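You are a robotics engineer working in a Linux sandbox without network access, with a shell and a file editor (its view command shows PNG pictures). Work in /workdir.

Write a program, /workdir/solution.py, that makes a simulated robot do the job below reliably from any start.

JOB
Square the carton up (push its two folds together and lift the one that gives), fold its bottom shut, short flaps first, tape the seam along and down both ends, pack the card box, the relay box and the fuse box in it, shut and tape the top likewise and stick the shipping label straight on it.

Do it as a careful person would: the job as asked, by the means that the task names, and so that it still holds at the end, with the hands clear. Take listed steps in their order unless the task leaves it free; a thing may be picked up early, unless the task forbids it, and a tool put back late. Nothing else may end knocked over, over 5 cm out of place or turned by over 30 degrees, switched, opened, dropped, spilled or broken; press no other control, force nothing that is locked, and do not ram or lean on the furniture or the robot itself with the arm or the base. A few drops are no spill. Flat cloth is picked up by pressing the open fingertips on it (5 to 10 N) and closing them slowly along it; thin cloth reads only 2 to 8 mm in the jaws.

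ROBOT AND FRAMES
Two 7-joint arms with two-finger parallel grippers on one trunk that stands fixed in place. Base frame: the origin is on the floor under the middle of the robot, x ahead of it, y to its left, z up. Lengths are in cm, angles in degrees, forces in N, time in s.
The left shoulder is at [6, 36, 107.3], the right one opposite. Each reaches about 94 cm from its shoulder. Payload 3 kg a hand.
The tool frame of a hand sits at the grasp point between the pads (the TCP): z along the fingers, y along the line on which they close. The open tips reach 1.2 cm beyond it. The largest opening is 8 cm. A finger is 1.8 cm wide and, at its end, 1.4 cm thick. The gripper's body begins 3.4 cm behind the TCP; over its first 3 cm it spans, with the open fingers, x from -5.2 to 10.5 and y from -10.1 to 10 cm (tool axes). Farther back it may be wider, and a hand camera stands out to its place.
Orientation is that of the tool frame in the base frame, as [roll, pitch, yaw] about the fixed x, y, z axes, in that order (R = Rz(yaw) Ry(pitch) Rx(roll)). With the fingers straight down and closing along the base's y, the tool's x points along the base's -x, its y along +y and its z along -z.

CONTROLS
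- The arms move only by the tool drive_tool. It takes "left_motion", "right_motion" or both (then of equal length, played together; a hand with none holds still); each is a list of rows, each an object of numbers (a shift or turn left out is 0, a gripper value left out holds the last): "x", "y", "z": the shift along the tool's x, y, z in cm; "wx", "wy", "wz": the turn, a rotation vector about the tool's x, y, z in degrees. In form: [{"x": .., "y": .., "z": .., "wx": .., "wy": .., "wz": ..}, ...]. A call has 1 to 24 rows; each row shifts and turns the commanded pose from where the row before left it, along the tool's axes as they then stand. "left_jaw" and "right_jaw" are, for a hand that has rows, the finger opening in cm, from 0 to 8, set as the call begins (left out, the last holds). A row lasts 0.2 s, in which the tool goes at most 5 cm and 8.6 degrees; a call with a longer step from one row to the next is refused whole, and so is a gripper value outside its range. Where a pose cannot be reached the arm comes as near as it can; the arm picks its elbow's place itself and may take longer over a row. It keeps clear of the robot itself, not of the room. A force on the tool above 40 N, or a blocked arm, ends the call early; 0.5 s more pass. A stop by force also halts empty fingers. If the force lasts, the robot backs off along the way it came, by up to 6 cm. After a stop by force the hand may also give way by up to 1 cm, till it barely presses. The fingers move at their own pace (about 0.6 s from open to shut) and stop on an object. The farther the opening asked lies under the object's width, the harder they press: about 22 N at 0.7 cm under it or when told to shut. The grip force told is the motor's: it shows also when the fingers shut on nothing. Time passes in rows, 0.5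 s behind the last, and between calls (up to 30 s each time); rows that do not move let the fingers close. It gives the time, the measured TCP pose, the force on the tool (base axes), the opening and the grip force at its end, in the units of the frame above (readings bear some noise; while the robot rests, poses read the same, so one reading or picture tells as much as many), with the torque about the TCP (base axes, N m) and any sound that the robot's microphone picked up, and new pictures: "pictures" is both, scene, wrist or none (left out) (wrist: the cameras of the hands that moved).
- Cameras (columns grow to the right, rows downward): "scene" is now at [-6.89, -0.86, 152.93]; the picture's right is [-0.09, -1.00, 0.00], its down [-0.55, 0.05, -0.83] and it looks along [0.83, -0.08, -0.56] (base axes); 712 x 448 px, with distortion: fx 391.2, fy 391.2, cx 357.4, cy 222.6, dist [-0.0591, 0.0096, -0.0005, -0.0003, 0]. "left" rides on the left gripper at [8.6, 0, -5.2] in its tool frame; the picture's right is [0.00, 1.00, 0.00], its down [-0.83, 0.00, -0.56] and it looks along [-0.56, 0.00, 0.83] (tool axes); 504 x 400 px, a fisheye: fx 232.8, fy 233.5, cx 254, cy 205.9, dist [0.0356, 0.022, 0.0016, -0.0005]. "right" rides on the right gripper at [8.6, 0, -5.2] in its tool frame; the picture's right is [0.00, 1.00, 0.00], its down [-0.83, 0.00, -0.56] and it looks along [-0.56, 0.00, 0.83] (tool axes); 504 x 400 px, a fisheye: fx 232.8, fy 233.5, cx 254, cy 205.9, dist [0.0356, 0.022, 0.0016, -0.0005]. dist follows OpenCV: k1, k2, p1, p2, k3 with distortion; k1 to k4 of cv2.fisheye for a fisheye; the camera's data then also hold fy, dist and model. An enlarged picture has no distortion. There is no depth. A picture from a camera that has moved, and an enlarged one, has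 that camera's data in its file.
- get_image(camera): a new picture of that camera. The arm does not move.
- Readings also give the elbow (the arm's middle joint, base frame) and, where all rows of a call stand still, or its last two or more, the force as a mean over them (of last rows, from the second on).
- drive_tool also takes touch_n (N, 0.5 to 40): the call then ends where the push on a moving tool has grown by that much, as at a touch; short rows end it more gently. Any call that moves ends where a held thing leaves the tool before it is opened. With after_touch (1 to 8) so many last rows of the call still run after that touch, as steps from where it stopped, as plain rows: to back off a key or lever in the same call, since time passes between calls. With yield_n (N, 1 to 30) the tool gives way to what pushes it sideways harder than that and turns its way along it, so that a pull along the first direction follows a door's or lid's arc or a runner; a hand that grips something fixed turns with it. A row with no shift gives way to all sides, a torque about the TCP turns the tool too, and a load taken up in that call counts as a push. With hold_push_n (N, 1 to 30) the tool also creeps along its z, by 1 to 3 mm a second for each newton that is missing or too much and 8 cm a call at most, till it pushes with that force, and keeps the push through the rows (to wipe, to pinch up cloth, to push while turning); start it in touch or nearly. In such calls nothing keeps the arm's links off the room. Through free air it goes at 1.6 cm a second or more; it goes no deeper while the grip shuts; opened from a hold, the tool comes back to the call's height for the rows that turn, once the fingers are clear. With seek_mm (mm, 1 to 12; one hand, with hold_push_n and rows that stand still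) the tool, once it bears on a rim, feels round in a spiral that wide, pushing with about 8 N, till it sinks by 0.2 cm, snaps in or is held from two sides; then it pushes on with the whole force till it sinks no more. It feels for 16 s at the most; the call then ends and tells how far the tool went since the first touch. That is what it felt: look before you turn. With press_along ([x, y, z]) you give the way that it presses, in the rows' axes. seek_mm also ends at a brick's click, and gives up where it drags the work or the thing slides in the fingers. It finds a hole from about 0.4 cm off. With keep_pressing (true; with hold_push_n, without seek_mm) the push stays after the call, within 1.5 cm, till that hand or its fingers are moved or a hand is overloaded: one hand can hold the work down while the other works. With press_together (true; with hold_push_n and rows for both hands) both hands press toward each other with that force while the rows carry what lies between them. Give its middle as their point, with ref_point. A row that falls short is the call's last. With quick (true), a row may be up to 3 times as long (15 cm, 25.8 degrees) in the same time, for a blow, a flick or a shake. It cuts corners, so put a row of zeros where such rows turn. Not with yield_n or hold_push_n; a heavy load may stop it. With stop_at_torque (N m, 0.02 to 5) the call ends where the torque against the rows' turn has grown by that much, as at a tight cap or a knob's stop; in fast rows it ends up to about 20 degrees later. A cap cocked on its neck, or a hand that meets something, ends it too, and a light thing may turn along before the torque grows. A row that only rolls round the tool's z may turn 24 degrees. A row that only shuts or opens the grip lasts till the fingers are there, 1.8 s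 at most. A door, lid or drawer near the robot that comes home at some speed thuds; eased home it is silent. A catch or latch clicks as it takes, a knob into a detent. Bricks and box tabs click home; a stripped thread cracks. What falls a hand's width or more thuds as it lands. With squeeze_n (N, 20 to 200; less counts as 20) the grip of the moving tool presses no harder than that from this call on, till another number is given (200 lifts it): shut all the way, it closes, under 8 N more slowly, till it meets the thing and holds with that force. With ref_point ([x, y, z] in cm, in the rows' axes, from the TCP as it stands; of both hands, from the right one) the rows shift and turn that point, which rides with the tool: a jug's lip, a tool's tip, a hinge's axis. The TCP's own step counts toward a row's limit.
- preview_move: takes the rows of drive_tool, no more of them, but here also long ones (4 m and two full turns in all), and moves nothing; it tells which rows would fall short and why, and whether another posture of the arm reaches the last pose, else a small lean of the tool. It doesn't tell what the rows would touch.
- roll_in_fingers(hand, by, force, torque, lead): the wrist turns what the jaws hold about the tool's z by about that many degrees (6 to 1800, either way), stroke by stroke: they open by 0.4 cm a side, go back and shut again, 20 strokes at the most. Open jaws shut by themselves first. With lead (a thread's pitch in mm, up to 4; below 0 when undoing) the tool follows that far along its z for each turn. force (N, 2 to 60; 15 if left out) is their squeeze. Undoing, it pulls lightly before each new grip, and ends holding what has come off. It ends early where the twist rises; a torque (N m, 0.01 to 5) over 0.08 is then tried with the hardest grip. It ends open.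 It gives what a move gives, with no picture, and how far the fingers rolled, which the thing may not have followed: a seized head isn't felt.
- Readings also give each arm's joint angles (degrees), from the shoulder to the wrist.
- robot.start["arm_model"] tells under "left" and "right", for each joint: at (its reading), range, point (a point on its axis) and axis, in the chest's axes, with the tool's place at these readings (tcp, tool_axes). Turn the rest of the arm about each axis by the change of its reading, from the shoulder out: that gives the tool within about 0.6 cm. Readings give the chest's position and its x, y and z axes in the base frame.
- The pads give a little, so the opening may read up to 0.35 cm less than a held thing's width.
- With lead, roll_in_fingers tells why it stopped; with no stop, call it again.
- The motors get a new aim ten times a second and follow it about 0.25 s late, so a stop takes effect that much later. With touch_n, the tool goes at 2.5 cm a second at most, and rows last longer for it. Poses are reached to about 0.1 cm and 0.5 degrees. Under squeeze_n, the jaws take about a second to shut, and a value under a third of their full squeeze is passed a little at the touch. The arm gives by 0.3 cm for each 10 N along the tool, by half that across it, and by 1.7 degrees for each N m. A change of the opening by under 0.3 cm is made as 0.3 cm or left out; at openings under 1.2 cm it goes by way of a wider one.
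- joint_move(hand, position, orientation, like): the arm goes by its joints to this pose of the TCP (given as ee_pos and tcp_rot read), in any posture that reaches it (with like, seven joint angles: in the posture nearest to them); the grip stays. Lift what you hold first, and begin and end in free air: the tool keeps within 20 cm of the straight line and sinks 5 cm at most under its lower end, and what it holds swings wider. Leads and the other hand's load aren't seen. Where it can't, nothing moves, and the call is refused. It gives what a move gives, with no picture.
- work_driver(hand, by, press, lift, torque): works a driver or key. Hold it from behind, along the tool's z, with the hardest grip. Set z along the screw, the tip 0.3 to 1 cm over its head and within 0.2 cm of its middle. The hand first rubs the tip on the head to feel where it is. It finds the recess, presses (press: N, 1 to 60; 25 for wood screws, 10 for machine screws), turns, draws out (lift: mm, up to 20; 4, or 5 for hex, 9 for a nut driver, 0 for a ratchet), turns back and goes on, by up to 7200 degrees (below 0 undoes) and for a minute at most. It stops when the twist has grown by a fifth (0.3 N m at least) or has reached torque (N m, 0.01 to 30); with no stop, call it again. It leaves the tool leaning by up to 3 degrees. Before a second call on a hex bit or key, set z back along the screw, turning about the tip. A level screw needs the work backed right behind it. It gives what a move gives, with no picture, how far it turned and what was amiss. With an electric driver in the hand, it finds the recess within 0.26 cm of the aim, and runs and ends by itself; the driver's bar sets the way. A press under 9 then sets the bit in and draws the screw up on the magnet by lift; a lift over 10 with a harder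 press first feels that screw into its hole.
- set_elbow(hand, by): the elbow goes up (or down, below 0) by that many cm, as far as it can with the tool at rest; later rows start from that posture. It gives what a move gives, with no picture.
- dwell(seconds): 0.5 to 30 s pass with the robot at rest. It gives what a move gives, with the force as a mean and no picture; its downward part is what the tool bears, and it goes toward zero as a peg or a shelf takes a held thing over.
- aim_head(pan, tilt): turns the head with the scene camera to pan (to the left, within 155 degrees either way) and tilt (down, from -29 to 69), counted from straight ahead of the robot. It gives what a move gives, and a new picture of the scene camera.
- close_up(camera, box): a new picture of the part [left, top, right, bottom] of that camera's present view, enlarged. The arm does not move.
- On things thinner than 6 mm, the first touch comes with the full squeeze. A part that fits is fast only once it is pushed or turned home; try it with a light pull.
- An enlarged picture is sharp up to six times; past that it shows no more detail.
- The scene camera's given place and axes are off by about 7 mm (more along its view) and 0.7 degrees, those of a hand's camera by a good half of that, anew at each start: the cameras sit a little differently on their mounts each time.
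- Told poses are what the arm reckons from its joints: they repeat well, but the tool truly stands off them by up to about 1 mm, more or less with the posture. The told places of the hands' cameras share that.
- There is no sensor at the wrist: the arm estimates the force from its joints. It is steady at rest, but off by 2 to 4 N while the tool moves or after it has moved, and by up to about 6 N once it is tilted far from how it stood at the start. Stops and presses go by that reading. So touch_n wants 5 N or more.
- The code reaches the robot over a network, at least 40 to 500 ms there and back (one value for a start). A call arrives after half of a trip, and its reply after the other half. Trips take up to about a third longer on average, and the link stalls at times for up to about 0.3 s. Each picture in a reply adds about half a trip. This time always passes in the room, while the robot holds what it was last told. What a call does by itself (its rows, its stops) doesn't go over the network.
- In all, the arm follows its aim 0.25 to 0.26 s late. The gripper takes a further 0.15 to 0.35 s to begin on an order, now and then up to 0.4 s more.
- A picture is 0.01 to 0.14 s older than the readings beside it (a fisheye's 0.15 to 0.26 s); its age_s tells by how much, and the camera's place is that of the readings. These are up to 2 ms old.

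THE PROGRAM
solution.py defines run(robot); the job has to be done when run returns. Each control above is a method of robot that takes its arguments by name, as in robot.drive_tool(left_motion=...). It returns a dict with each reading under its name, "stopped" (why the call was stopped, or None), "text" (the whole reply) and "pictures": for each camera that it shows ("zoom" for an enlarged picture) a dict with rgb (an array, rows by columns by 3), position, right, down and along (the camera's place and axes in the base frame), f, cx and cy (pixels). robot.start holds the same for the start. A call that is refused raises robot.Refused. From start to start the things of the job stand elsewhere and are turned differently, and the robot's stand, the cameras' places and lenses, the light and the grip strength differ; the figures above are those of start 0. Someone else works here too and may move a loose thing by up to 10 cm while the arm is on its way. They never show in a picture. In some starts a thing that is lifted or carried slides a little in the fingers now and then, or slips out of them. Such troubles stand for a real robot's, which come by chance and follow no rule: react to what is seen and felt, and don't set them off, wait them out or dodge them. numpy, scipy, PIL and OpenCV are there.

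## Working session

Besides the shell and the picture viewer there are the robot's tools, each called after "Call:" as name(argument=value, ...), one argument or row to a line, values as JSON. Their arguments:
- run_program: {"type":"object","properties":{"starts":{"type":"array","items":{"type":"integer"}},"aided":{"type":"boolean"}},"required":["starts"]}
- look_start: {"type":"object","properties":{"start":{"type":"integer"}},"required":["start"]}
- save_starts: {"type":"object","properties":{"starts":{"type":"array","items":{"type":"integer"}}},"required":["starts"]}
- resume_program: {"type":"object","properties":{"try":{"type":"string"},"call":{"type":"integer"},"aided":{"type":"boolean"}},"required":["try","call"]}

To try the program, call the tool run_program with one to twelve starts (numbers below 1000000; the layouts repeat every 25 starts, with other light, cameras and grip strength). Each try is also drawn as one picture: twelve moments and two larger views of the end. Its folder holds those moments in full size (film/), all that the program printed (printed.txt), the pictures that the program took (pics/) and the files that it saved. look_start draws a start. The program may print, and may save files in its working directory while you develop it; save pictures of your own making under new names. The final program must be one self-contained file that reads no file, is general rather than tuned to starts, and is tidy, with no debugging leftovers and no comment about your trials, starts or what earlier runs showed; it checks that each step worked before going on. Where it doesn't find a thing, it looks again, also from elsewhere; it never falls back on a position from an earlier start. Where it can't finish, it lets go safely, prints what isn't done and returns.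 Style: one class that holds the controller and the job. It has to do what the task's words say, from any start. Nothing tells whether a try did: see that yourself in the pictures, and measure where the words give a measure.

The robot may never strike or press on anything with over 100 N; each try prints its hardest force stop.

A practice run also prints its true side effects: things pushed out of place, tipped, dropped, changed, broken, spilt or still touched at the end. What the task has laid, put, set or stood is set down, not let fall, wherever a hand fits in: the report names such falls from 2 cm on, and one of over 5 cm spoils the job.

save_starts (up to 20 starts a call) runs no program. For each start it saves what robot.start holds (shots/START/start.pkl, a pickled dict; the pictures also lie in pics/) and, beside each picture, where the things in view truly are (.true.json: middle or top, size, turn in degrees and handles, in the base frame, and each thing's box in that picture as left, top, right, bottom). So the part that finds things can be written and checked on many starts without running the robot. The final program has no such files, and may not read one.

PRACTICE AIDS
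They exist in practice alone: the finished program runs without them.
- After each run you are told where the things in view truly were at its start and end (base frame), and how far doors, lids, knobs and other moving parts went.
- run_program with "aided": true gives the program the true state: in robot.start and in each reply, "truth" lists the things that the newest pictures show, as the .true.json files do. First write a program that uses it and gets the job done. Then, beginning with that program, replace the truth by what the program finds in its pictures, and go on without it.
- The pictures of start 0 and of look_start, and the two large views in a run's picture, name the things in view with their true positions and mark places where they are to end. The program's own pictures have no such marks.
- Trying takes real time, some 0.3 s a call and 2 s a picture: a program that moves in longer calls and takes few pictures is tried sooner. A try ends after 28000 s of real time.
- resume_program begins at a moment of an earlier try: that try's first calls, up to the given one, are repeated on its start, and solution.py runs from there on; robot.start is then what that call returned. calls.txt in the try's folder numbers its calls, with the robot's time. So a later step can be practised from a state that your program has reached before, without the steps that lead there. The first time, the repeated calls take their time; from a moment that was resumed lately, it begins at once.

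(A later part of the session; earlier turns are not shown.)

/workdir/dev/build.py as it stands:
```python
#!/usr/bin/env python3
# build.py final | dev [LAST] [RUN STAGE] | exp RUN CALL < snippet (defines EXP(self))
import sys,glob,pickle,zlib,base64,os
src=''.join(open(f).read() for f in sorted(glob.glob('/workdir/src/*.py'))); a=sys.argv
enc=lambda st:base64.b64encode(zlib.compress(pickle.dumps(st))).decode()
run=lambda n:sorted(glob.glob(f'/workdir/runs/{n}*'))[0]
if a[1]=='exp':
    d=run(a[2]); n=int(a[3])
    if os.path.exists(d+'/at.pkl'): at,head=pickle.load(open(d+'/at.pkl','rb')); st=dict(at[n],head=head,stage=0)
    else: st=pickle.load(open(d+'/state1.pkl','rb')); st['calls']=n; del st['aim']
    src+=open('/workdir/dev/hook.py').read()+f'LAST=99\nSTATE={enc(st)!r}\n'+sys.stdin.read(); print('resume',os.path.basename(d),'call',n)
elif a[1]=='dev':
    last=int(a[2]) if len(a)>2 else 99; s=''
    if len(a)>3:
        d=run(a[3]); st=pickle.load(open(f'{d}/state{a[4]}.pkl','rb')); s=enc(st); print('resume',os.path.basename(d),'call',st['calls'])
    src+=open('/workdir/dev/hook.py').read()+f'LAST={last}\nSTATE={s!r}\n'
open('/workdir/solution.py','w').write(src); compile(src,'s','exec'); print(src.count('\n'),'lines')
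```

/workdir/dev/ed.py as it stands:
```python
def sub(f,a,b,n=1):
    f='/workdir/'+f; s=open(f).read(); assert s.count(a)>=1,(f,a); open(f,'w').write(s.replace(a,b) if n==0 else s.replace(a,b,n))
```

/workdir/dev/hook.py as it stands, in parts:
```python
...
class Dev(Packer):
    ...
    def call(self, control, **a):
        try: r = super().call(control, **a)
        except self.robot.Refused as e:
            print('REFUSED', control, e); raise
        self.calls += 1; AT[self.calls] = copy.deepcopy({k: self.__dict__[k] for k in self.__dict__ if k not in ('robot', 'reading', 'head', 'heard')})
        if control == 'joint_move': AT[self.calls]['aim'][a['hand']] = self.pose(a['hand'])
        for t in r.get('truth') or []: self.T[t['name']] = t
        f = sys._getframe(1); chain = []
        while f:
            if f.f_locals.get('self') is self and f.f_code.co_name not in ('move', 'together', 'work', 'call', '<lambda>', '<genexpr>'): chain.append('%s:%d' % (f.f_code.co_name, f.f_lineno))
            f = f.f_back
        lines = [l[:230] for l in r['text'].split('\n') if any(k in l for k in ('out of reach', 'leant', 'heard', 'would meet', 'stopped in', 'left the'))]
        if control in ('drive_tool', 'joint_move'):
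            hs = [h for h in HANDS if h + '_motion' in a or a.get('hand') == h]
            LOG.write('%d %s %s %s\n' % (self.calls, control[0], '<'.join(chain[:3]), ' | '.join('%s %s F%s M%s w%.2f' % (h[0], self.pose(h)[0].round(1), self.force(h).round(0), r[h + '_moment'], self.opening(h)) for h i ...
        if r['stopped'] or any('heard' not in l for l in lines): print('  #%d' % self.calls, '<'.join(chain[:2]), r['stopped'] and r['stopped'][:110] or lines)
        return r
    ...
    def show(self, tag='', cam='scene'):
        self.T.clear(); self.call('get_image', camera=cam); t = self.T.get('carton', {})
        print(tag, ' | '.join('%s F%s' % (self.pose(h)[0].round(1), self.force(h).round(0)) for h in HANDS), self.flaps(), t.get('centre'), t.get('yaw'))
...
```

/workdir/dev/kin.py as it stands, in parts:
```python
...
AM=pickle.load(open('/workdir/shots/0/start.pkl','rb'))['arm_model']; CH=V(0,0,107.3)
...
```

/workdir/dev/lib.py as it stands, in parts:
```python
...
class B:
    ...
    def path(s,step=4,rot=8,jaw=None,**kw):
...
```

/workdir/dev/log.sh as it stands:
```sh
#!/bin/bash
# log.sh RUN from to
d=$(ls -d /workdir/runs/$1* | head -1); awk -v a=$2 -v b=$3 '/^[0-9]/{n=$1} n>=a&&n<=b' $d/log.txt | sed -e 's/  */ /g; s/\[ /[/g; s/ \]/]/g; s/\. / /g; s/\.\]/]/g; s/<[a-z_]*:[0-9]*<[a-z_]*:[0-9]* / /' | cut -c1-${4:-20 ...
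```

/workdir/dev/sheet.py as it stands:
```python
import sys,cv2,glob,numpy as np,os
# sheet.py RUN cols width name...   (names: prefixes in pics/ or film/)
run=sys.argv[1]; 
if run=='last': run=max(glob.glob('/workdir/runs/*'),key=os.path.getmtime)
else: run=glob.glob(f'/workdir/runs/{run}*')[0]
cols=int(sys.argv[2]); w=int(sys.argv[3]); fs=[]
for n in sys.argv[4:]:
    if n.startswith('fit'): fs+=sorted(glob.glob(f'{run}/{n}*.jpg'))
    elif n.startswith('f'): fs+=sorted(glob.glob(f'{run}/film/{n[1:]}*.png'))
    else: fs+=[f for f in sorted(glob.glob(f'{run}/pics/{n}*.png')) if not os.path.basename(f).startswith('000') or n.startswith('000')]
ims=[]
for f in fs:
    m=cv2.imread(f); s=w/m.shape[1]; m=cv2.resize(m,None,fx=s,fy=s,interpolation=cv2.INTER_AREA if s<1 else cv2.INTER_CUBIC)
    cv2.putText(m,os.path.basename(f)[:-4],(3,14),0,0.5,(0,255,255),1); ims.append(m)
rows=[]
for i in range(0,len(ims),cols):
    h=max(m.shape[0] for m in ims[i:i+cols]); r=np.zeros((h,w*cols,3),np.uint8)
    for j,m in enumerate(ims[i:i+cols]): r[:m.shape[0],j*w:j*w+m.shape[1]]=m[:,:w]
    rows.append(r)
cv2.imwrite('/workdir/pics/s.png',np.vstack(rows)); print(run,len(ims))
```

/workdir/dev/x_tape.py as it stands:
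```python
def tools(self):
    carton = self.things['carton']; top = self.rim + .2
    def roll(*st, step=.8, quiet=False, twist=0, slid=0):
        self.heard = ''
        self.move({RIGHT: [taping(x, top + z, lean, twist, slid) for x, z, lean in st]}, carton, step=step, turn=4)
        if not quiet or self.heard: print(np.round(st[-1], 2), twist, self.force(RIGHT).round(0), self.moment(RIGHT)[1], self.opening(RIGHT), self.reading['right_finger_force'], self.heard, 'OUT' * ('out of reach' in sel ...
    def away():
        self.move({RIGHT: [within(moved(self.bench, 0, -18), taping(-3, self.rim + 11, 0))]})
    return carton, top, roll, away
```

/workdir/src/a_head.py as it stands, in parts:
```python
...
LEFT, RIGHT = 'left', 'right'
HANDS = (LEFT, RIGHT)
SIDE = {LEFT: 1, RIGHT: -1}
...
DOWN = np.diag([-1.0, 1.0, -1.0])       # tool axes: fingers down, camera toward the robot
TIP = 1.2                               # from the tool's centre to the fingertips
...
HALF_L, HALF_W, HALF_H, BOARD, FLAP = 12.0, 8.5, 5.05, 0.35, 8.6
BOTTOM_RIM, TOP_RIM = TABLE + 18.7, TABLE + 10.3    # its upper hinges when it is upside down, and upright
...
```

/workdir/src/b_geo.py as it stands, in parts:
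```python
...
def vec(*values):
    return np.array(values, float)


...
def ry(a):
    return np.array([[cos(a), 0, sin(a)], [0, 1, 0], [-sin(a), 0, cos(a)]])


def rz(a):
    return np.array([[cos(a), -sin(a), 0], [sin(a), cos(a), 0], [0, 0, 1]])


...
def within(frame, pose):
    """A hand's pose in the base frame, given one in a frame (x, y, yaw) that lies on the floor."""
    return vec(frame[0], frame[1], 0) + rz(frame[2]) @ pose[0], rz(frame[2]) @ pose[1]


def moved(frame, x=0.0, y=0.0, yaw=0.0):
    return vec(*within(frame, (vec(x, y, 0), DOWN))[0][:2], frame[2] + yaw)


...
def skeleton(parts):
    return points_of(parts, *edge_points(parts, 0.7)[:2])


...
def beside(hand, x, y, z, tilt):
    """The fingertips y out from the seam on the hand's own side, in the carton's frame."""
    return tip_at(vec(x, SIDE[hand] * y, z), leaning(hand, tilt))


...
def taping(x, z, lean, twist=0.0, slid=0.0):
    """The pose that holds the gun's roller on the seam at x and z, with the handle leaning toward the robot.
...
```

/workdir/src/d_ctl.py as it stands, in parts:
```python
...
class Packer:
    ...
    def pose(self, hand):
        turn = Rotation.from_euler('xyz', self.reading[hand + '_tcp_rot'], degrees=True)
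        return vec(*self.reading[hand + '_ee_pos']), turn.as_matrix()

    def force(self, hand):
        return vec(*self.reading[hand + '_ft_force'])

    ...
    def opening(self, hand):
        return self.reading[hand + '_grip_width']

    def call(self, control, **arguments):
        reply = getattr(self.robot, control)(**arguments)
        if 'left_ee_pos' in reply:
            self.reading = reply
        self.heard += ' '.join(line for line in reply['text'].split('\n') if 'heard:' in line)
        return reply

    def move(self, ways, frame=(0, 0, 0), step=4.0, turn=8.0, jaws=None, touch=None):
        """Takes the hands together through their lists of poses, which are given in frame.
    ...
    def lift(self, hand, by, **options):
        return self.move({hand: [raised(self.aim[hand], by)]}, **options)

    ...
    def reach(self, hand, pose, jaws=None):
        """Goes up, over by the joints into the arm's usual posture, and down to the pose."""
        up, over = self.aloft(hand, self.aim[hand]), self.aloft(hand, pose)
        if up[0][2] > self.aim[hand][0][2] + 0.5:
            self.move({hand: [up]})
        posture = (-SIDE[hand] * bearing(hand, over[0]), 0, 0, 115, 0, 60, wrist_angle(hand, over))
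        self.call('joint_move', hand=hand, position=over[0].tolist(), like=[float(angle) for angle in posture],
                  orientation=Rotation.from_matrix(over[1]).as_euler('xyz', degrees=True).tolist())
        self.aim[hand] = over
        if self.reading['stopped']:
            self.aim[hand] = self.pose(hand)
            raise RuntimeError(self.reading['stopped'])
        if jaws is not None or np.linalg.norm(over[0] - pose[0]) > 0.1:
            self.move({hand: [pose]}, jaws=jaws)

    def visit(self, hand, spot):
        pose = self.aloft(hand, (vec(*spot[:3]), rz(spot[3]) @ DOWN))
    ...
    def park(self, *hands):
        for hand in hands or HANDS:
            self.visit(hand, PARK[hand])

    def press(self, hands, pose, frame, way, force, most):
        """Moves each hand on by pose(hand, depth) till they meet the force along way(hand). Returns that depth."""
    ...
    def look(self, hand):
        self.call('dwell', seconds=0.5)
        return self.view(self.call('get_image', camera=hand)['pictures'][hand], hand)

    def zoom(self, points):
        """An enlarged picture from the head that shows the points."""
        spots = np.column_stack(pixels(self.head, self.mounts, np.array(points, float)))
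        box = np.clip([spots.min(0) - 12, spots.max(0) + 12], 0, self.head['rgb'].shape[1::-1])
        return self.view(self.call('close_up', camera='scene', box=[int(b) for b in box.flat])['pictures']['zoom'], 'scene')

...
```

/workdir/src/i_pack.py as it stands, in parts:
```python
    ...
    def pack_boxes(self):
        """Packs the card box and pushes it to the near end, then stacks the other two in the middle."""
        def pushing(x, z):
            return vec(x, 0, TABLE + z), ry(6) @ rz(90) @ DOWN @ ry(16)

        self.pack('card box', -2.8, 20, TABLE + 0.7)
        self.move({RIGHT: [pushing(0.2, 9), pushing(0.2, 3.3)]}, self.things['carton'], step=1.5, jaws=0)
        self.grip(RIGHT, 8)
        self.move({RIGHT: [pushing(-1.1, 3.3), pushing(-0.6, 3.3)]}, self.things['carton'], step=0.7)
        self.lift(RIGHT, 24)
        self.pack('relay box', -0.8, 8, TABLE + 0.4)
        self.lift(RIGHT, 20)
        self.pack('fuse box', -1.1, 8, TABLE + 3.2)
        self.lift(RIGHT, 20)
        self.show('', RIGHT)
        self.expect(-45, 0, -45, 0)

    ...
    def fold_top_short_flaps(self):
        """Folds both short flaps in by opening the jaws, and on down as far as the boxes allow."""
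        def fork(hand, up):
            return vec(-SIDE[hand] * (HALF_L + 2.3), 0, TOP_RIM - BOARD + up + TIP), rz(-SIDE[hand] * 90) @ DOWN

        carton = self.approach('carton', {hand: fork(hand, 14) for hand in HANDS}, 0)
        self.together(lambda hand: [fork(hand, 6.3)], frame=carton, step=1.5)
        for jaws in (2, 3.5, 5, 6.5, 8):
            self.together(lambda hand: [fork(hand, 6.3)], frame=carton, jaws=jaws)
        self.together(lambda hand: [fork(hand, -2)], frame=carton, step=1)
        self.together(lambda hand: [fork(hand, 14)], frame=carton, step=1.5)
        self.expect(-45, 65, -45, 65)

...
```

```bash
cd /workdir; dev/log.sh 065 312 330 140;  dev/log.sh 065 340 400 140 | grep -v "^3[0-9]* j"; cat dev/kin.py | head -40
```

```text
312 j reach:586 l [42 52 110.1] F[1 -2 -2] M[0.21, 0.06, 0.03] w6.32
313 j reach:586 r [68.5 7.6 101.5] F[1 0 -0] M[0.15, 0.04, 0.18] w4.00
314 d reach:593 r [68.5 7.5 87.9] F[1 3 -1] M[-0.35, 0.12, 0.24] w8.00
317 d take:821 r [68.5 7.6 82.4] F[-1 1 -1] M[-0.12, -0.16, 0.18] w8.00
318 d take:822 r [68.5 7.6 77] F[-0 0 2] M[0.04, 0.18, 0.17] w8.00
319 d grip:570 r [68.5 7.6 76.9] F[-0 2 2] M[-0.2, 0.01, 0.2] w5.33
320 d lift:567 r [68.5 7.5 100.9] F[1 2 0] M[-0.32, 0.31, 0.31] w5.33
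321 d pack:1147<pack_boxes:1159 r [64.3 -19.6 102.4] F[4 0 -1] M[-0.06, -0.01, -0.01] w5.33
322 d pack:1148<pack_boxes:1159 r [64.3 -19.7 80] F[0 -0 -0] M[0.02, -0.37, 0.17] w5.33
323 d pack:1149<pack_boxes:1159 r [64.3 -19.7 78.7] F[-0 -0 -1] M[0.04, -0.11, 0.26] w5.33
324 d grip:570 r [64.3 -19.7 78.6] F[-0 1 0] M[0.04, 0.0, 0.21] w6.45
325 d pack:1152<pack_boxes:1159 r [64.3 -19.7 83.4] F[2 -1 -1] M[0.07, 0.06, 0.08] w6.42
326 d pack_boxes:1160 r [67.3 -20.1 77.4] F[2 2 2] M[-0.07, -0.05, 0.24] w0.00
327 d grip:570<pack_boxes:1161 r [67.3 -20.1 77.4] F[2 -0 0] M[0.08, -0.14, 0.12] w8.00
328 d pack_boxes:1162 r [66.5 -20 77.4] F[-1 0 0] M[-0.04, -0.31, 0.26] w8.00
329 d lift:567<pack_boxes:1163 r [66.5 -20 101.3] F[-0 -2 0] M[0.22, -0.22, 0.14] w8.00
330 j reach:586 r [42 -60 110] F[2 2 -1] M[-0.04, 0.21, 0.35] w8.00
340 d grip:570 l [69.9 7.4 76.2] F[2 1 2] M[0.05, 0.19, 0.11] w5.70
341 d lift:567 l [69.9 7.4 87.2] F[1 0 -3] M[0.06, 0.06, 0.12] w5.70
344 d reach:584 l [69.9 7.4 101.6] F[1 0 0] M[0.03, 0.05, 0.08] w5.70
347 d reach:593 r [69.9 7.4 87.1] F[1 2 -0] M[-0.31, 0.0, 0.24] w8.00
350 d take:821 r [69.9 7.4 81.6] F[-1 2 -1] M[-0.31, 0.11, 0.25] w8.00
351 d take:822 r [70 7.4 76.2] F[1 1 2] M[-0.17, 0.18, 0.21] w8.00
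352 d grip:570 r [69.9 7.4 76.2] F[0 2 2] M[-0.27, 0.17, 0.24] w4.71
353 d lift:567 r [69.9 7.4 100.2] F[0 1 0] M[-0.11, 0.21, 0.07] w4.71
354 d pack:1147<pack_boxes:1164 r [66.2 -19.9 100.9] F[0 -0 -0] M[0.06, -0.19, -0.06] w4.71
355 d pack:1148<pack_boxes:1164 r [66.2 -20 78.4] F[1 -1 1] M[0.28, -0.19, 0.18] w4.71
356 d pack:1149<pack_boxes:1164 r [66.3 -20 77.1] F[1 2 -1] M[-0.2, -0.11, 0.29] w4.71
357 d grip:570 r [66.3 -20 77.1] F[1 2 0] M[-0.2, -0.13, 0.3] w5.80
358 d pack:1152<pack_boxes:1164 r [66.2 -20 81.8] F[2 1 -2] M[-0.08, 0.0, 0.19] w5.80
359 d lift:567<pack_boxes:1165 r [66.3 -20 101.9] F[1 -0 -1] M[-0.01, -0.07, 0.12] w5.80
361 d reach:593 r [62.4 14.9 87.5] F[-0 0 1] M[-0.13, 0.15, 0.22] w8.00
364 d take:821 r [62.3 14.9 82] F[-1 2 3] M[-0.12, -0.11, 0.4] w8.00
365 d take:822 r [62.4 14.9 76.4] F[0 1 2] M[-0.22, 0.2, 0.03] w8.00
366 d grip:570 r [62.3 14.9 76.5] F[1 2 2] M[-0.28, 0.12, 0.14] w4.12
367 d lift:567 r [62.3 14.9 100.5] F[1 1 -2] M[-0.17, -0.01, 0.3] w4.12
368 d pack:1147<pack_boxes:1166 r [65.9 -19.9 104] F[1 -0 -1] M[-0.13, -0.27, 0.12] w4.12
369 d pack:1148<pack_boxes:1166 r [66.1 -19.9 81.5] F[1 -0 -1] M[-0.05, -0.16, 0.21] w4.12
370 d pack:1149<pack_boxes:1166 r [66.1 -19.9 80.2] F[0 -1 1] M[0.06, -0.39, 0.19] w4.12
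371 d grip:570 r [66.1 -19.9 80.2] F[0 -2 1] M[0.08, -0.4, 0.16] w5.21
372 d pack:1152<pack_boxes:1166 r [66 -20 85] F[3 2 -1] M[-0.3, -0.16, 0.2] w5.21
373 d lift:567<pack_boxes:1167 r [66.1 -20 105] F[1 -0 -2] M[-0.15, -0.25, 0.14] w5.21
379 d reach:593 l [52.8 -18.1 99.2] F[-1 0 1] M[-0.03, -0.15, 0.22] w0.00
import sys; sys.path.insert(0,'/workdir/dev')
from lib import *
import pickle
AM=pickle.load(open('/workdir/shots/0/start.pkl','rb'))['arm_model']; CH=V(0,0,107.3)
def rv(a,t):
    K=np.array([[0,-a[2],a[1]],[a[2],0,-a[0]],[-a[1],a[0],0]]); return np.eye(3)+math.sin(t)*K+(1-math.cos(t))*K@K
def fk(h,q):
    m=AM[h]; R=np.eye(3); t=np.zeros(3); pts=[];ax=[]
    for i in range(7):
        a=unit(m['axis'][i]); p=np.array(m['point'][i]); pts.append(R@p+t+CH); ax.append(R@a)
        Q=rv(a,math.radians(q[i]-m['at'][i])); t=t+R@(p-Q@p); R=R@Q
    return R@np.array(m['tcp'])+t+CH, R@np.array(m['tool_axes']).T, np.array(pts), np.array(ax)
def ik(h,p,R,q0=None,it=150,null=.15):
    m=AM[h]; lo,hi=np.array(m['range']).T; q=np.array(m['at'] if q0 is None else q0,float); mid=(lo+hi)/2
    for k in range(it):
        pp,RR,pts,ax=fk(h,q); e=np.r_[p-pp,20*Rot.from_matrix(R@RR.T).as_rotvec()]
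        J=np.vstack([np.cross(ax,pp-pts).T,20*ax.T]); Jp=J.T@np.linalg.inv(J@J.T+4*np.eye(6))
        s=(q-mid)/((hi-lo)/2); g=-s**7*(null if k<it-30 else 0)
        dq=np.degrees(Jp@e+(np.eye(7)-np.linalg.pinv(J)@J)@g); dq*=min(1,8/max(1e-9,abs(dq).max())); q=np.clip(q+dq,lo,hi)
        if abs(dq).max()<.01 and np.linalg.norm(e)<.02: break
    pp,RR,pts,ax=fk(h,q); return q,np.linalg.norm(p-pp),ang(R,RR),pts
def show(h,ways,q=None,n=6,tag=''):
    q=np.array(AM[h]['at'] if q is None else q,float)
    for p,R in ways:
        p0,R0=fk(h,q)[:2]; r=Rot.from_matrix(R0.T@R).as_rotvec()
        for j in range(1,n+1): q,e,a,pts=ik(h,p0+(np.array(p)-p0)*j/n,R0@Rot.from_rotvec(r*j/n).as_matrix(),q,it=60 if j<n else 150)
        print(tag,h[0],np.round(p,0),'q',np.round(q).astype(int),'err %.1f %.0f'%(e,a),'elb',np.round(pts[3]).astype(int),'wr',np.round(pts[4]).astype(int))
    return q
```

```bash
cd /workdir; python3 - <<'E'
import sys; sys.path.insert(0,'dev')
from ed import sub
sub('src/d_ctl.py',"""        self.call('joint_move', hand=hand, position=over[0].tolist(), like=[float(angle) for angle in posture],
                  orientation=Rotation.from_matrix(over[1]).as_euler('xyz', degrees=True).tolist())
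        self.aim[hand] = over
        if self.reading['stopped']:
            self.aim[hand] = self.pose(hand)
            raise RuntimeError(self.reading['stopped'])
""","""        try:
            self.call('joint_move', hand=hand, position=over[0].tolist(), like=[float(angle) for angle in posture],
                      orientation=Rotation.from_matrix(over[1]).as_euler('xyz', degrees=True).tolist())
        except self.robot.Refused:
            self.move({hand: [over]})
        self.aim[hand] = over
        if self.reading['stopped']:
            self.aim[hand] = self.pose(hand)
            raise RuntimeError(self.reading['stopped'])
""")
sub('src/i_pack.py',"{hand: fork(hand, 14) for hand in HANDS}, 0)","{hand: fork(hand, 14) for hand in (RIGHT, LEFT)}, 0)")
sub('src/i_pack.py',"        self.show('', RIGHT)\n","")
E
python3 dev/build.py dev 13 065 10
```

```text
resume 065_start0 call 377
1314 lines
```

Call:
resume_program(
  try="065_start0",
  call=377,
  aided=true,
)

```text
start 0: the program ran to its end; ended at 736 s after 5 calls; force stops 0; side effects: none; picture: runs/066_start0/film.png
truly, at the start (base frame, cm): card box middle [64.8, 27.5, 75.8], turned 29.0 degrees; carton inside top [72.0, -17.6, 82.8], turned -99.0 degrees; relay box middle [69.8, 1.3, 75.4], turned -180.0 degrees; fuse box middle [68.4, 10.9, 75.6], turned 76.0 degrees; shipping label middle [84.0, 4.9, 81.5], turned -79.0 degrees; carton back bottom flap middle [64.4, -33.5, 75.2], turned to 0.0 degrees (shut 90.0, open 0.0); carton front bottom flap middle [67.1, -16.8, 74.2], turned to 0.0 degrees (shut 90.0, open 0.0); carton right bottom flap middle [64.2, -37.0, 74.5], turned to -0.0 degrees (shut 90.0, open 0.0); carton left bottom flap middle [68.1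, -13.3, 74.9], turned to 0.0 degrees (shut 90.0, open 0.0); carton back wall middle [73.6, -35.0, 75.2], turned to 178.0 degrees (shut 90.0, open 0.0); carton left wall middle [77.0, -14.8, 74.9], turned to 2.0 degrees (shut 90.0, open 0.0); label feeder middle [86.5, 5.4, 77.7], turned -79.0 degrees
truly, at the end (base frame, cm): carton middle [68.3, -11.4, 79.2], turned -7.0 degrees; card box middle [58.0, -18.8, 76.5], turned -97.0 degrees; carton inside top [67.2, -20.0, 74.8], turned -7.0 degrees; relay box middle [66.0, -20.0, 75.8], turned 83.0 degrees; fuse box middle [65.8, -20.1, 78.8], turned -98.0 degrees; shipping label middle [84.0, 4.9, 81.5], turned -79.0 degrees; carton right top flap middle [79.3, -21.6, 88.2], turned to -0.0 degrees (shut 90.0, open 0.0); carton left top flap middle [55.1, -18.5, 88.2], turned to -0.0 degrees (shut 90.0, open 0.0); carton right wall middle [79.3, -21.6, 79.2], turned to 89.6 degrees (shut 90.0, open 0.0); carton back top flap middle [65.7, -31.7, 87.3], turned to -45.3 degrees (shut 90.0, open 0.0); carton front top flap middle [68.7, -8.4, 87.3], turned to -45.5 degrees (shut 90.0, open 0.0); carton left wall middle [55.1, -18.5, 79.2], turned to 89.6 degrees (shut 90.0, open 0.0); carton right bottom flap middle [75.0, -21.1, 74.6], turned to 89.9 degrees (shut 90.0, open 0.0); carton back wall middle [66.1, -28.6, 79.2], turned to 90.4 degrees (shut 90.0, open 0.0); carton back bottom flap middle [66.7, -24.4, 74.2], turned to 90.1 degrees (shut 90.0, open 0.0); carton left bottom flap middle [59.4, -19.0, 74.6], turned to 89.9 degrees (shut 90.0, open 0.0)
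truly, parts that move: carton back bottom flap turns from 90 (shut) to 0 (open) degrees: 0 at the start, 0 to 90.2 on the way, 90.1 at the end; carton front bottom flap turns from 90 (shut) to 0 (open) degrees: 0 at the start, 0 to 90.3 on the way, 90.2 at the end; carton right bottom flap turns from 90 (shut) to 0 (open) degrees: -0 at the start, -0 to 90 on the way, 89.9 at the end; carton left bottom flap turns from 90 (shut) to 0 (open) degrees: 0 at the start, 0 to 89.9 on the way, 89.9 at the end; carton back wall turns from 90 (shut) to 0 (open) degrees: 178 at the start, 90.4 to 178 on the way, 90.4 at the end; carton left wall turns from 90 (shut) to 0 (open) degrees: 2 at the start, 2 to 89.6 on the way, 89.6 at the end; carton front top flap turns from 90 (shut) to 0 (open) degrees: 2.4 at the start, -91 to 2.4 on the way, -45.5 at the end; carton right wall turns from 90 (shut) to 0 (open) degrees: 89.5 at the start, 89.5 to 89.6 on the way, 89.6 at the end
REFUSED joint_move it found no way there; nothing moved
  #380 reach:590<approach:714 ['left hand out of reach, approached as far as the arm can: row 17 (row 17: the arm would meet the other arm; short by 0.6 cm and 1.0 degrees)']
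FAILED fold the short top flaps RuntimeError('the left hand fell short') [('fold_top_short_flaps', 1180), ('approach', 714), ('reach', 590), ('move', 556)]
bw=90 rb=90 bb=90 fb=90 lw=90 rw=90 rt=-0 bt=-45 ft=-46 lt=-0
```

```bash
cd /workdir; python3 - <<'E'
import sys; sys.path.insert(0,'dev')
from ed import sub
sub('src/i_pack.py',"return vec(-SIDE[hand] * (HALF_L + 2.3), 0, TOP_RIM - BOARD + up + TIP), rz(-SIDE[hand] * 90) @ DOWN","return beside(hand, -SIDE[hand] * (HALF_L + 2.3), 0, TOP_RIM + up, 18)")
sub('src/i_pack.py',"fork(hand, 6.3)","fork(hand, 6.2)",0)
sub('src/i_pack.py',"fork(hand, -2)","fork(hand, -2.1)")
E
python3 dev/build.py dev 13 065 10
```

```text
resume 065_start0 call 377
1314 lines
```

Call:
resume_program(
  try="065_start0",
  call=377,
  aided=true,
)

```text
start 0: the program ran to its end; ended at 894 s after 85 calls; force stops 0; side effects: sp gun is still touched; picture: runs/067_start0/film.png
truly, at the start (base frame, cm): card box middle [64.8, 27.5, 75.8], turned 29.0 degrees; carton inside top [72.0, -17.6, 82.8], turned -99.0 degrees; relay box middle [69.8, 1.3, 75.4], turned -180.0 degrees; fuse box middle [68.4, 10.9, 75.6], turned 76.0 degrees; shipping label middle [84.0, 4.9, 81.5], turned -79.0 degrees; carton back bottom flap middle [64.4, -33.5, 75.2], turned to 0.0 degrees (shut 90.0, open 0.0); carton front bottom flap middle [67.1, -16.8, 74.2], turned to 0.0 degrees (shut 90.0, open 0.0); carton right bottom flap middle [64.2, -37.0, 74.5], turned to -0.0 degrees (shut 90.0, open 0.0); carton left bottom flap middle [68.1, -13.3, 74.9], turned to 0.0 degrees (shut 90.0, open 0.0); carton back wall middle [73.6, -35.0, 75.2], turned to 178.0 degrees (shut 90.0, open 0.0); carton left wall middle [77.0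, -14.8, 74.9], turned to 2.0 degrees (shut 90.0, open 0.0); label feeder middle [86.5, 5.4, 77.7], turned -79.0 degrees
truly, at the end (base frame, cm): carton middle [68.9, -11.6, 79.2], turned -7.0 degrees; shipping label middle [84.0, 4.9, 81.5], turned -79.0 degrees; red tape gun middle [50.0, -23.0, 107.4], turned -9.0 degrees; carton left top flap middle [60.1, -19.2, 83.9], turned to 90.0 degrees (shut 90.0, open 0.0); carton left wall middle [55.8, -18.6, 79.2], turned to 89.6 degrees (shut 90.0, open 0.0); carton back top flap middle [67.3, -24.5, 84.3], turned to 90.2 degrees (shut 90.0, open 0.0); carton front top flap middle [68.4, -15.9, 84.3], turned to 90.3 degrees (shut 90.0, open 0.0); carton back wall middle [66.8, -28.8, 79.2], turned to 90.4 degrees (shut 90.0, open 0.0); carton right top flap middle [75.6, -21.3, 83.9], turned to 90.0 degrees (shut 90.0, open 0.0); carton front bottom flap middle [68.4, -15.9, 74.2], turned to 90.0 degrees (shut 90.0, open 0.0)
truly, parts that move: carton back bottom flap turns from 90 (shut) to 0 (open) degrees: 0 at the start, 0 to 90.1 on the way, 90 at the end; carton front bottom flap turns from 90 (shut) to 0 (open) degrees: 0 at the start, 0 to 90.2 on the way, 90 at the end; carton right bottom flap turns from 90 (shut) to 0 (open) degrees: -0 at the start, -0 to 89.9 on the way, 89.7 at the end; carton left bottom flap turns from 90 (shut) to 0 (open) degrees: 0 at the start, 0 to 89.9 on the way, 89.8 at the end; carton back wall turns from 90 (shut) to 0 (open) degrees: 178 at the start, 90.4 to 178 on the way, 90.4 at the end; carton left wall turns from 90 (shut) to 0 (open) degrees: 2 at the start, 2 to 89.6 on the way, 89.6 at the end; carton back top flap turns from 90 (shut) to 0 (open) degrees: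 -45.3 at the start, -55.3 to 90.2 on the way, 90.2 at the end; carton right top flap turns from 90 (shut) to 0 (open) degrees: -0 at the start, -0 to 125.9 on the way, 90 at the end
   fit carton r+l [ 67.2 -20.   -8.1  91.5 -46.   -0.2 -47.    0.2] 0.96 err [-0.   0.  -1.1]
   fit carton s [ 67.2 -20.1  -8.1  90.3 -44.6  65.5 -44.1  65. ] 0.96 err [-0.2 -0.  -0.1]
   flap False 202 0.04
== 10 fold the short top flaps: call 399 t 762 real 32 bw=90 rb=90 bb=90 fb=90 lb=90 lw=90 rw=90 rt=64 bt=-45 ft=-45 lt=66
   fit carton r+l [ 67.4 -20.3  -8.2  90.4 -45.2  65.9 -46.2  65.7] 0.96 err [-0.  -0.2 -0.2]
   fit carton s [ 67.6 -20.2  -7.7  90.3  43.4  90.5  50.6  90. ] 0.96 err [-0.3 -0.  -0.7]
   flap False 250 0.00
   flap False 248 0.00
   flap True 21 0.97
   flap True 21 1.00
== 11 fold the long top flaps: call 421 t 807 real 45 bw=90 rb=90 bb=90 fb=90 lb=90 lw=90 rw=90 rt=87 bt=44 ft=51 lt=88
   fit gun r [ 86.1 -62.2  -0.1] 0.98 err [-0.1  0.  -0.1]
   fit carton l [ 67.8 -20.3  -7.8  91.4  44.6  90.2  50.6  90. ] 0.85 err [-0.  -0.1 -0.8]
  #461 tape:1048 ['right hand out of reach, approached as far as the arm can: row 3 (row 3: joint 5, 6 at its end (1 is at the shoulder); short by 1.7 cm and 2.0 degrees)']
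FAILED tape the top RuntimeError('the right hand fell short') [('work', 1291), ('tape', 1048), ('move', 556)]
bw=90 rb=90 bb=90 fb=90 lb=90 lw=90 rw=90 rt=90 bt=90 ft=90 lt=90
```

```bash
cd /workdir; dev/log.sh 067 430 470 140; python3 - <<'E'
import sys; sys.path.insert(0,'/workdir/dev')
from kin import *
print(AM['right']['range'])
from ed import sub
sub('dev/hook.py',"'%s %s F%s M%s w%.2f' % (h[0], self.pose(h)[0].round(1), self.force(h).round(0), r[h + '_moment'], self.opening(h))","'%s %s F%s M%s w%.2f q%s' % (h[0], self.pose(h)[0].round(1), self.force(h).round(0), r[h + '_moment'], self.opening(h), np.round(r[h + '_joint angles']).astype(int))")
E
tail -5 runs/067*/calls.txt | cut -c1-200; python3 dev/sheet.py 067 3 520 f07 f08 f09 f10 f11 f12
```

```text
430 d tape:1046 r [66.2 -38.2 113.4] F[3 6 -2] M[-0.54, 0.6, 0.42] w2.20
431 j reach:587 l [60.1 -19.3 100] F[2 -1 1] M[0.01, 0.28, 0.15] w6.01
432 d reach:596 l [60 -19.3 95] F[1 0 1] M[-0.01, 0.22, 0.04] w8.00
435 d lay_tape:1071<tape:1047 l [60.2 -19.4 86.2] F[0 -0 10] M[0.01, 0.27, 0.21] w7.90
436 d roll:1059 r [85.4 -22.8 106.6] F[1 5 -3] M[-0.43, 0.32, 0.29] w2.20
437 d roll:1059 r [84.9 -22.8 96.3] F[3 6 -3] M[-0.34, 0.62, 0.66] w2.20
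438 d roll:1059 r [85 -22.9 96.4] F[6 4 -2] M[-0.67, -0.23, 0.53] w2.23
 > heard: rip
439 d roll:1059 r [85 -22.9 101.9] F[6 5 -3] M[-0.43, 0.16, 0.64] w2.26
 > heard: snap, rip
440 d roll:1059 r [81.9 -22.4 104.7] F[4 6 -2] M[-0.36, 0.64, 0.56] w2.20
441 d press:614 r [81.8 -22.4 104.5] F[2 5 -2] M[-0.37, 0.58, 0.51] w2.20
442 d press:614 r [81.9 -22.5 104.1] F[2 3 0] M[-0.36, 0.54, 0.6] w2.20
443 d press:614 r [81.9 -22.4 103.9] F[1 3 1] M[-0.24, 0.52, 0.37] w2.20
444 d press:614 r [81.9 -22.5 103.9] F[1 3 5] M[-0.24, 0.56, 0.37] w2.20
 > heard: rip
445 d press:614 r [81.9 -22.5 103.9] F[1 3 7] M[-0.23, 0.62, 0.37] w2.20
446 d roll:1059 r [73.6 -21.3 103.8] F[5 7 9] M[-0.4, 0.88, 0.74] w2.20
 > heard: rip, rip
447 d lay_tape:1084<tape:1047 l [72.5 -15.2 91] F[0 0 -2] M[-0.07, 0.09, 0.16] w8.00
448 d lay_tape:1085<tape:1047 l [72.6 -15.1 86] F[-1 -1 8] M[0.13, 0.32, -0.1] w6.01
449 d roll:1059 r [56.6 -19.1 104.2] F[3 4 9] M[-0.43, 0.38, 0.38] w2.20
 > heard: rip, rip, rip, rip
450 d roll:1059 r [36.3 -16.3 88.4] F[2 8 -1] M[-0.24, 0.71, 0.14] w2.20
451 d press:614 r [36.3 -16.3 88.4] F[2 8 -1] M[-0.23, 0.73, 0.12] w2.20
452 d press:614 r [36.6 -16.2 88.4] F[-3 5 -3] M[-0.04, 0.74, 0.38] w2.20
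453 d press:614 r [36.6 -16.3 88.4] F[-5 6 -2] M[-0.04, 0.69, 0.42] w2.20
 > heard: rip
454 d press:614 r [36.6 -16.3 88.5] F[-8 6 -1] M[-0.09, 0.91, 0.39] w2.20
455 d roll:1059 r [36.6 -16.3 83] F[-6 7 1] M[-0.22, 1.01, 0.3] w2.20
 > heard: rip, snap, rip
456 d roll:1059 r [31.6 -15.6 92.7] F[2 7 -3] M[-0.16, 0.56, 0.28] w2.20
 > heard: snap
457 d roll:1059 r [38.8 -16.6 109.4] F[2 5 -3] M[-0.2, 0.83, 0.42] w2.20
458 d lay_tape:1095<tape:1047 l [72.5 -15.1 96] F[2 -2 -2] M[-0.11, 0.32, 0.01] w6.01
459 d reach:584 l [70.9 -13.9 99.9] F[1 -2 -2] M[-0.03, 0.14, 0.03] w6.01
460 j reach:587 l [41.9 52 110] F[2 1 -2] M[-0.09, 0.32, 0.05] w6.01
461 d tape:1048 r [46.7 -22.7 110.4] F[0 5 -1] M[-0.6, 0.71, 0.35] w2.20
 > right hand out of reach, approached as far as the arm can: row 3 (row 3: joint 5, 6 at its end (1 is at the shoulder); short by 1.7 cm an
[[-164.0, 164.0], [-99.0, 99.0], [-164.0, 164.0], [6.0, 174.0], [-164.0, 164.0], [-33.0, 179.0], [-209.0, 119.0]]
458 887.7 s drive_tool
459 888.8 s drive_tool
460 892.4 s joint_move
461 894.0 s drive_tool
462 894.2 s get_image
/workdir/runs/067_start0 5
```

View /workdir/pics/s.png

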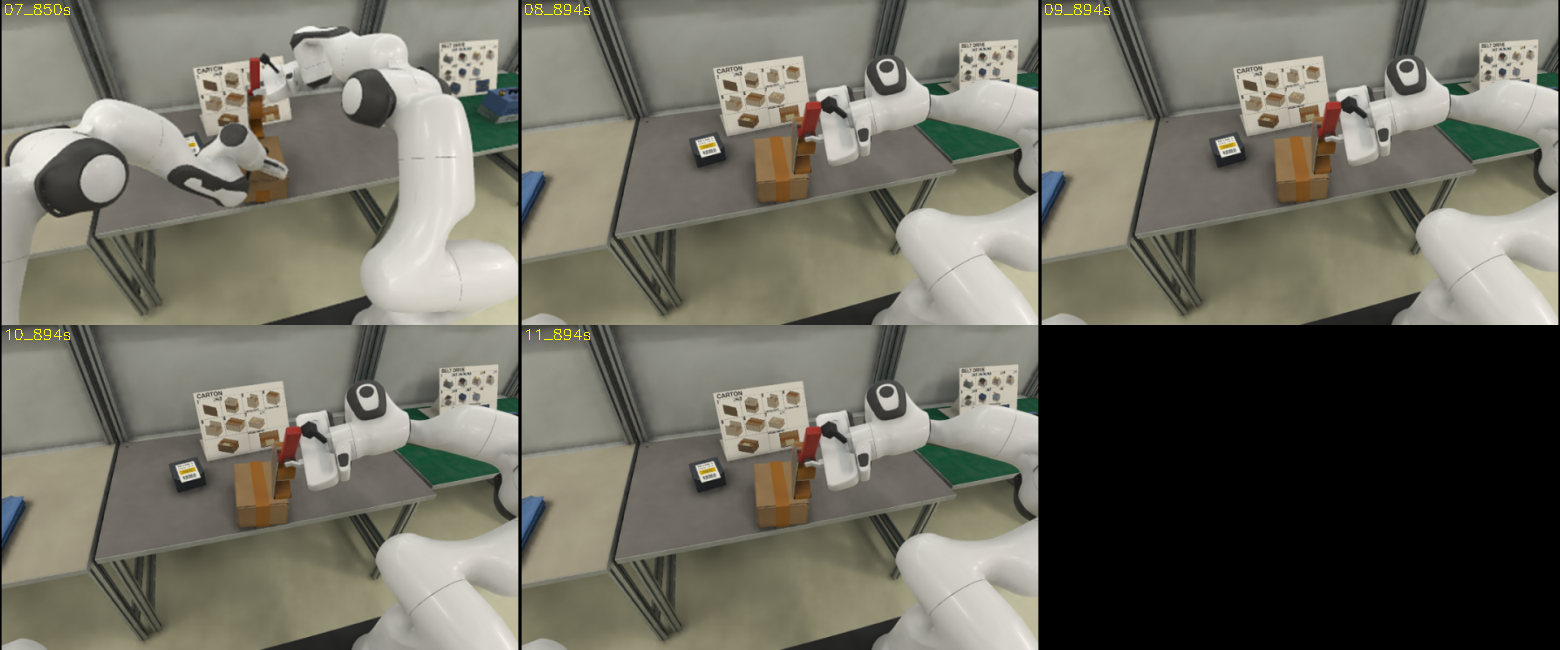

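```bash
cd /workdir; sed -i "s/self.heard, 'OUT'/np.round(self.reading['right_joint angles']).astype(int), self.heard, 'OUT'/" dev/x_tape.py; (cat dev/x_tape.py; cat <<'E'
def EXP(self):
    carton, top, roll, away = tools(self); end = 13.55
    print(self.reading['right_joint angles'])
    for lean in (15, 30, 45, 60, 75): roll((1.5 - end, 1.6, lean), step=2)
    roll((-end - 0.4, 1, 85), (-end - 0.4, -1, 85), step=2)
    x = -end - 0.4 + self.press([RIGHT], lambda _, depth: taping(depth - end - 0.4, top - 1, 85), carton, lambda _: vec(1, 0, 0), 8, 2.5)
    for z in (-2, -3, -3.7, -4.4, -5.1, -5.8, -6.4): roll((x, z, 85), step=.5)
    roll((-end - 1, -6.4, 85)); roll((-end - 3, -6.4, 55), step=1.5); roll((-end - 10, -5, 55), step=1.5); roll((-end - 8, 8, 35), step=3)
    self.lift(LEFT, 10); self.park(LEFT)
    roll((-end - 3, 8, 10), step=3); roll((-3, 11, 0), step=3); away(); print(self.reading['right_joint angles'])
    self.zoom(skeleton(self.carton(carton)))
    self.move({RIGHT: [within(moved(self.bench, -10, -40), taping(-3, self.rim + 11, 0))]})
    self.reach(LEFT, (vec(68, 8, 100), rz(-140) @ DOWN)); self.move({LEFT: [(vec(78, -2, 92), rz(-150) @ DOWN @ ry(-10))]}); self.look(LEFT)
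E
) | python3 dev/build.py exp 067 449
```

```text
resume 067_start0 call 449
1336 lines
```

Call:
resume_program(
  try="067_start0",
  call=449,
  aided=true,
)

```text
start 0: the program ran to its end; ended at 895 s after 22 calls; force stops 0; side effects: sp carton front top is still touched; sp gun is still touched; picture: runs/068_start0/film.png
truly, at the start (base frame, cm): card box middle [64.8, 27.5, 75.8], turned 29.0 degrees; carton inside top [72.0, -17.6, 82.8], turned -99.0 degrees; relay box middle [69.8, 1.3, 75.4], turned -180.0 degrees; fuse box middle [68.4, 10.9, 75.6], turned 76.0 degrees; shipping label middle [84.0, 4.9, 81.5], turned -79.0 degrees; carton back bottom flap middle [64.4, -33.5, 75.2], turned to 0.0 degrees (shut 90.0, open 0.0); carton front bottom flap middle [67.1, -16.8, 74.2], turned to 0.0 degrees (shut 90.0, open 0.0); carton right bottom flap middle [64.2, -37.0, 74.5], turned to -0.0 degrees (shut 90.0, open 0.0); carton left bottom flap middle [68.1, -13.3, 74.9], turned to 0.0 degrees (shut 90.0, open 0.0); carton back wall middle [73.6, -35.0, 75.2], turned to 178.0 degrees (shut 90.0, open 0.0); carton left wall middle [77.0, -14.8, 74.9], turned to 2.0 degrees (shut 90.0, open 0.0); label feeder middle [86.5, 5.4, 77.7], turned -79.0 degrees
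truly, at the end (base frame, cm): carton middle [69.0, -11.6, 79.2], turned -7.0 degrees; fuse box middle [66.4, -20.2, 78.7], turned -98.0 degrees; shipping label middle [84.0, 4.9, 81.5], turned -79.0 degrees; carton front top flap middle [68.4, -15.9, 84.3], turned to 90.3 degrees (shut 90.0, open 0.0); red tape gun middle [37.0, -16.1, 91.6], turned -8.0 degrees; carton right top flap middle [75.7, -21.2, 83.9], turned to 90.0 degrees (shut 90.0, open 0.0); carton back top flap middle [67.4, -24.5, 84.3], turned to 90.2 degrees (shut 90.0, open 0.0); carton right wall middle [80.0, -21.8, 79.2], turned to 89.6 degrees (shut 90.0, open 0.0); carton left top flap middle [60.1, -19.2, 83.9], turned to 90.0 degrees (shut 90.0, open 0.0); carton back wall middle [66.8, -28.8, 79.2], turned to 90.4 degrees (shut 90.0, open 0.0); carton left wall middle [55.8, -18.6, 79.2], turned to 89.6 degrees (shut 90.0, open 0.0); label feeder middle [86.5, 5.4, 77.7], turned -79.0 degrees; leaflet middle [110.2, -23.4, 87.3], turned -84.0 degrees
truly, parts that move: carton back bottom flap turns from 90 (shut) to 0 (open) degrees: 0 at the start, 0 to 0 on the way, 0 at the end; carton front bottom flap turns from 90 (shut) to 0 (open) degrees: 0 at the start, 0 to 90.2 on the way, 90 at the end; carton right bottom flap turns from 90 (shut) to 0 (open) degrees: -0 at the start, -0 to 89.9 on the way, 89.7 at the end; carton left bottom flap turns from 90 (shut) to 0 (open) degrees: 0 at the start, 0 to 89.9 on the way, 89.7 at the end; carton back wall turns from 90 (shut) to 0 (open) degrees: 178 at the start, 90.4 to 178 on the way, 90.4 at the end; carton left wall turns from 90 (shut) to 0 (open) degrees: 2 at the start, 2 to 89.6 on the way, 89.6 at the end; carton back top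 flap turns from 90 (shut) to 0 (open) degrees: -45.3 at the start, -55.3 to 90.2 on the way, 90.2 at the end; carton right top flap turns from 90 (shut) to 0 (open) degrees: -0 at the start, -0 to 125.9 on the way, 90 at the end
[-15.4, 0.4, 16.8, 136.2, 85.4, 67.4, 35.6]
[-12.05   1.6   15.  ] 0 [ 3.  5. -2.] 0.65 2.2 22.8 [-15  -4  17 141  88  67  31]  
[-12.05   1.6   30.  ] 0 [ 3.  5. -2.] 0.76 2.2 22.1 [-13 -12  17 152  97  66  11]  
[-12.05   1.6   45.  ] 0 [ 3.  4. -2.] 0.77 2.2 22.3 [-11 -17  18 161 107  67 -10]  
[-12.05   1.6   60.  ] 0 [ 3.  8. -1.] 0.71 2.2 21.9 [-10 -16  19 168 117  71 -35]  
[-12.05   1.6   75.  ] 0 [ 2.  5. -1.] 0.65 2.2 22.3 [-12  -6  18 171 122  78 -62]  
[-13.95  -1.    85.  ] 0 [ 1.  4. -1.] 0.77 2.2 22.0 [-13  12  16 170 120  86 -88]  
[-13.31  -2.    85.  ] 0 [-6.  7.  0.] 1.07 2.2 22.3 [-13  15  15 168 119  86 -90] heard: rip 
[-13.31  -3.    85.  ] 0 [-4.  6. -1.] 1.01 2.2 21.9 [-13  18  14 167 118  86 -92]  
[-13.31  -3.7   85.  ] 0 [-7.  8. -0.] 0.9 2.2 22.7 [-13  21  14 166 117  87 -92]  
[-13.31  -4.4   85.  ] 0 [-6.  8.  1.] 1.14 2.2 22.3 [-15  23  15 165 117  86 -94] heard: rip 
[-13.31  -5.1   85.  ] 0 [-7.  7. -2.] 0.69 2.2 21.9 [-15  25  14 164 116  86 -95] heard: snap, rip 
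[-13.31  -5.8   85.  ] 0 [-6.  6. -1.] 1.11 2.2 22.2 [-15  27  14 164 116  87 -96]  
[-13.31  -6.4   85.  ] 0 [-6.  7. -1.] 0.96 2.2 22.2 [-15  28  14 163 115  87 -97] heard: rip 
[-14.55  -6.4   85.  ] 0 [ 2.  6. -3.] 0.68 2.2 22.3 [-15  29  14 164 116  88 -99]  
[-16.55  -6.4   55.  ] 0 [ 2.  4. -4.] 0.61 2.2 21.5 [-13  -3  21 170 119  73 -45]  
  #469 roll:1319<EXP:1331 ["right hand out of reach, approached as far as the arm can: row 5 (row 5: the arm would meet the robot's body; short by 1.0 cm and 0.0 degrees)", 'heard: snap']
[-23.55  -5.    55.  ] 0 [ 2.  6. -2.] 0.61 2.2 22.0 [ 82 -53 -87 174 116  26 -72] heard: snap OUT
  #470 roll:1319<EXP:1331 ["right hand out of reach, approached as far as the arm can: row 1 (row 1: the arm would meet the robot's body; short by 3.0 cm and 3.0 degrees)"]
FAILED exp RuntimeError('the right hand fell short') [('<lambda>', 1289), ('EXP', 1331), ('roll', 1319), ('move', 556)]
bw=90 fb=90 rb=90 lb=90 lw=90 rw=90 ft=90 rt=90 bt=90 lt=90
```

```bash
cd /workdir; (cat dev/x_tape.py; cat <<'E'
def EXP(self):
    carton, top, roll, away = tools(self); end = 13.55
    self.call('joint_move', hand=RIGHT, position=[50, -60, 115], orientation=self.reading['right_tcp_rot'], like=[-15, 0, 17, 136, 85, 67, 35])
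    self.zoom([(55, -10, 73), (55, -28, 86), (60, -10, 86)])
    self.zoom([(108, -8, 74), (108, -42, 74), (112, -8, 100), (112, -42, 100)])
    self.reach(LEFT, (vec(68, 8, 100), rz(-140) @ DOWN)); self.move({LEFT: [(vec(78, -8, 90), rz(-170) @ DOWN @ ry(-10))]}); self.look(LEFT)
E
) | python3 dev/build.py exp 067 460
```

```text
resume 067_start0 call 460
1329 lines
```

Call:
resume_program(
  try="067_start0",
  call=460,
  aided=true,
)

```text
start 0: the program ran to its end; ended at 893 s after 2 calls; force stops 0; side effects: sp gun is still touched; picture: runs/069_start0/film.png
truly, at the start (base frame, cm): card box middle [64.8, 27.5, 75.8], turned 29.0 degrees; carton inside top [72.0, -17.6, 82.8], turned -99.0 degrees; relay box middle [69.8, 1.3, 75.4], turned -180.0 degrees; fuse box middle [68.4, 10.9, 75.6], turned 76.0 degrees; shipping label middle [84.0, 4.9, 81.5], turned -79.0 degrees; carton back bottom flap middle [64.4, -33.5, 75.2], turned to 0.0 degrees (shut 90.0, open 0.0); carton front bottom flap middle [67.1, -16.8, 74.2], turned to 0.0 degrees (shut 90.0, open 0.0); carton right bottom flap middle [64.2, -37.0, 74.5], turned to -0.0 degrees (shut 90.0, open 0.0); carton left bottom flap middle [68.1, -13.3, 74.9], turned to 0.0 degrees (shut 90.0, open 0.0); carton back wall middle [73.6, -35.0, 75.2], turned to 178.0 degrees (shut 90.0, open 0.0); carton left wall middle [77.0, -14.8, 74.9], turned to 2.0 degrees (shut 90.0, open 0.0); label feeder middle [86.5, 5.4, 77.7], turned -79.0 degrees
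truly, at the end (base frame, cm): carton middle [68.9, -11.6, 79.2], turned -7.0 degrees; shipping label middle [84.0, 4.9, 81.5], turned -79.0 degrees; red tape gun middle [42.6, -17.0, 106.9], turned -9.0 degrees; carton left top flap middle [60.1, -19.2, 83.9], turned to 90.0 degrees (shut 90.0, open 0.0); carton left wall middle [55.8, -18.6, 79.2], turned to 89.6 degrees (shut 90.0, open 0.0); carton front top flap middle [68.4, -15.9, 84.3], turned to 90.3 degrees (shut 90.0, open 0.0); carton back top flap middle [67.3, -24.5, 84.3], turned to 90.2 degrees (shut 90.0, open 0.0); carton back wall middle [66.8, -28.8, 79.2], turned to 90.4 degrees (shut 90.0, open 0.0)
truly, parts that move: carton back bottom flap turns from 90 (shut) to 0 (open) degrees: 0 at the start, 0 to 0 on the way, 0 at the end; carton front bottom flap turns from 90 (shut) to 0 (open) degrees: 0 at the start, 0 to 90 on the way, 90 at the end; carton right bottom flap turns from 90 (shut) to 0 (open) degrees: -0 at the start, -0 to -0 on the way, -0 at the end; carton left bottom flap turns from 90 (shut) to 0 (open) degrees: 0 at the start, 0 to 0 on the way, 0 at the end; carton back wall turns from 90 (shut) to 0 (open) degrees: 178 at the start, 90.4 to 178 on the way, 90.4 at the end; carton left wall turns from 90 (shut) to 0 (open) degrees: 2 at the start, 2 to 89.6 on the way, 89.6 at the end; carton front top flap turns from 90 (shut) to 0 (open) degrees: 90.3 at the start, 90.3 to 90.3 on the way, 90.3 at the end; carton back top flap turns from 90 (shut) to 0 (open) degrees: 90.2 at the start, 90.2 to 90.2 on the way, 90.2 at the end
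REFUSED joint_move it found no way there; nothing moved
FAILED exp Refused('it found no way there; nothing moved') [('call', 1251), ('call', 523), ('call', 67), ('_answer', 53)]
bw=90 lw=90 lt=90 ft=90 bt=90
```

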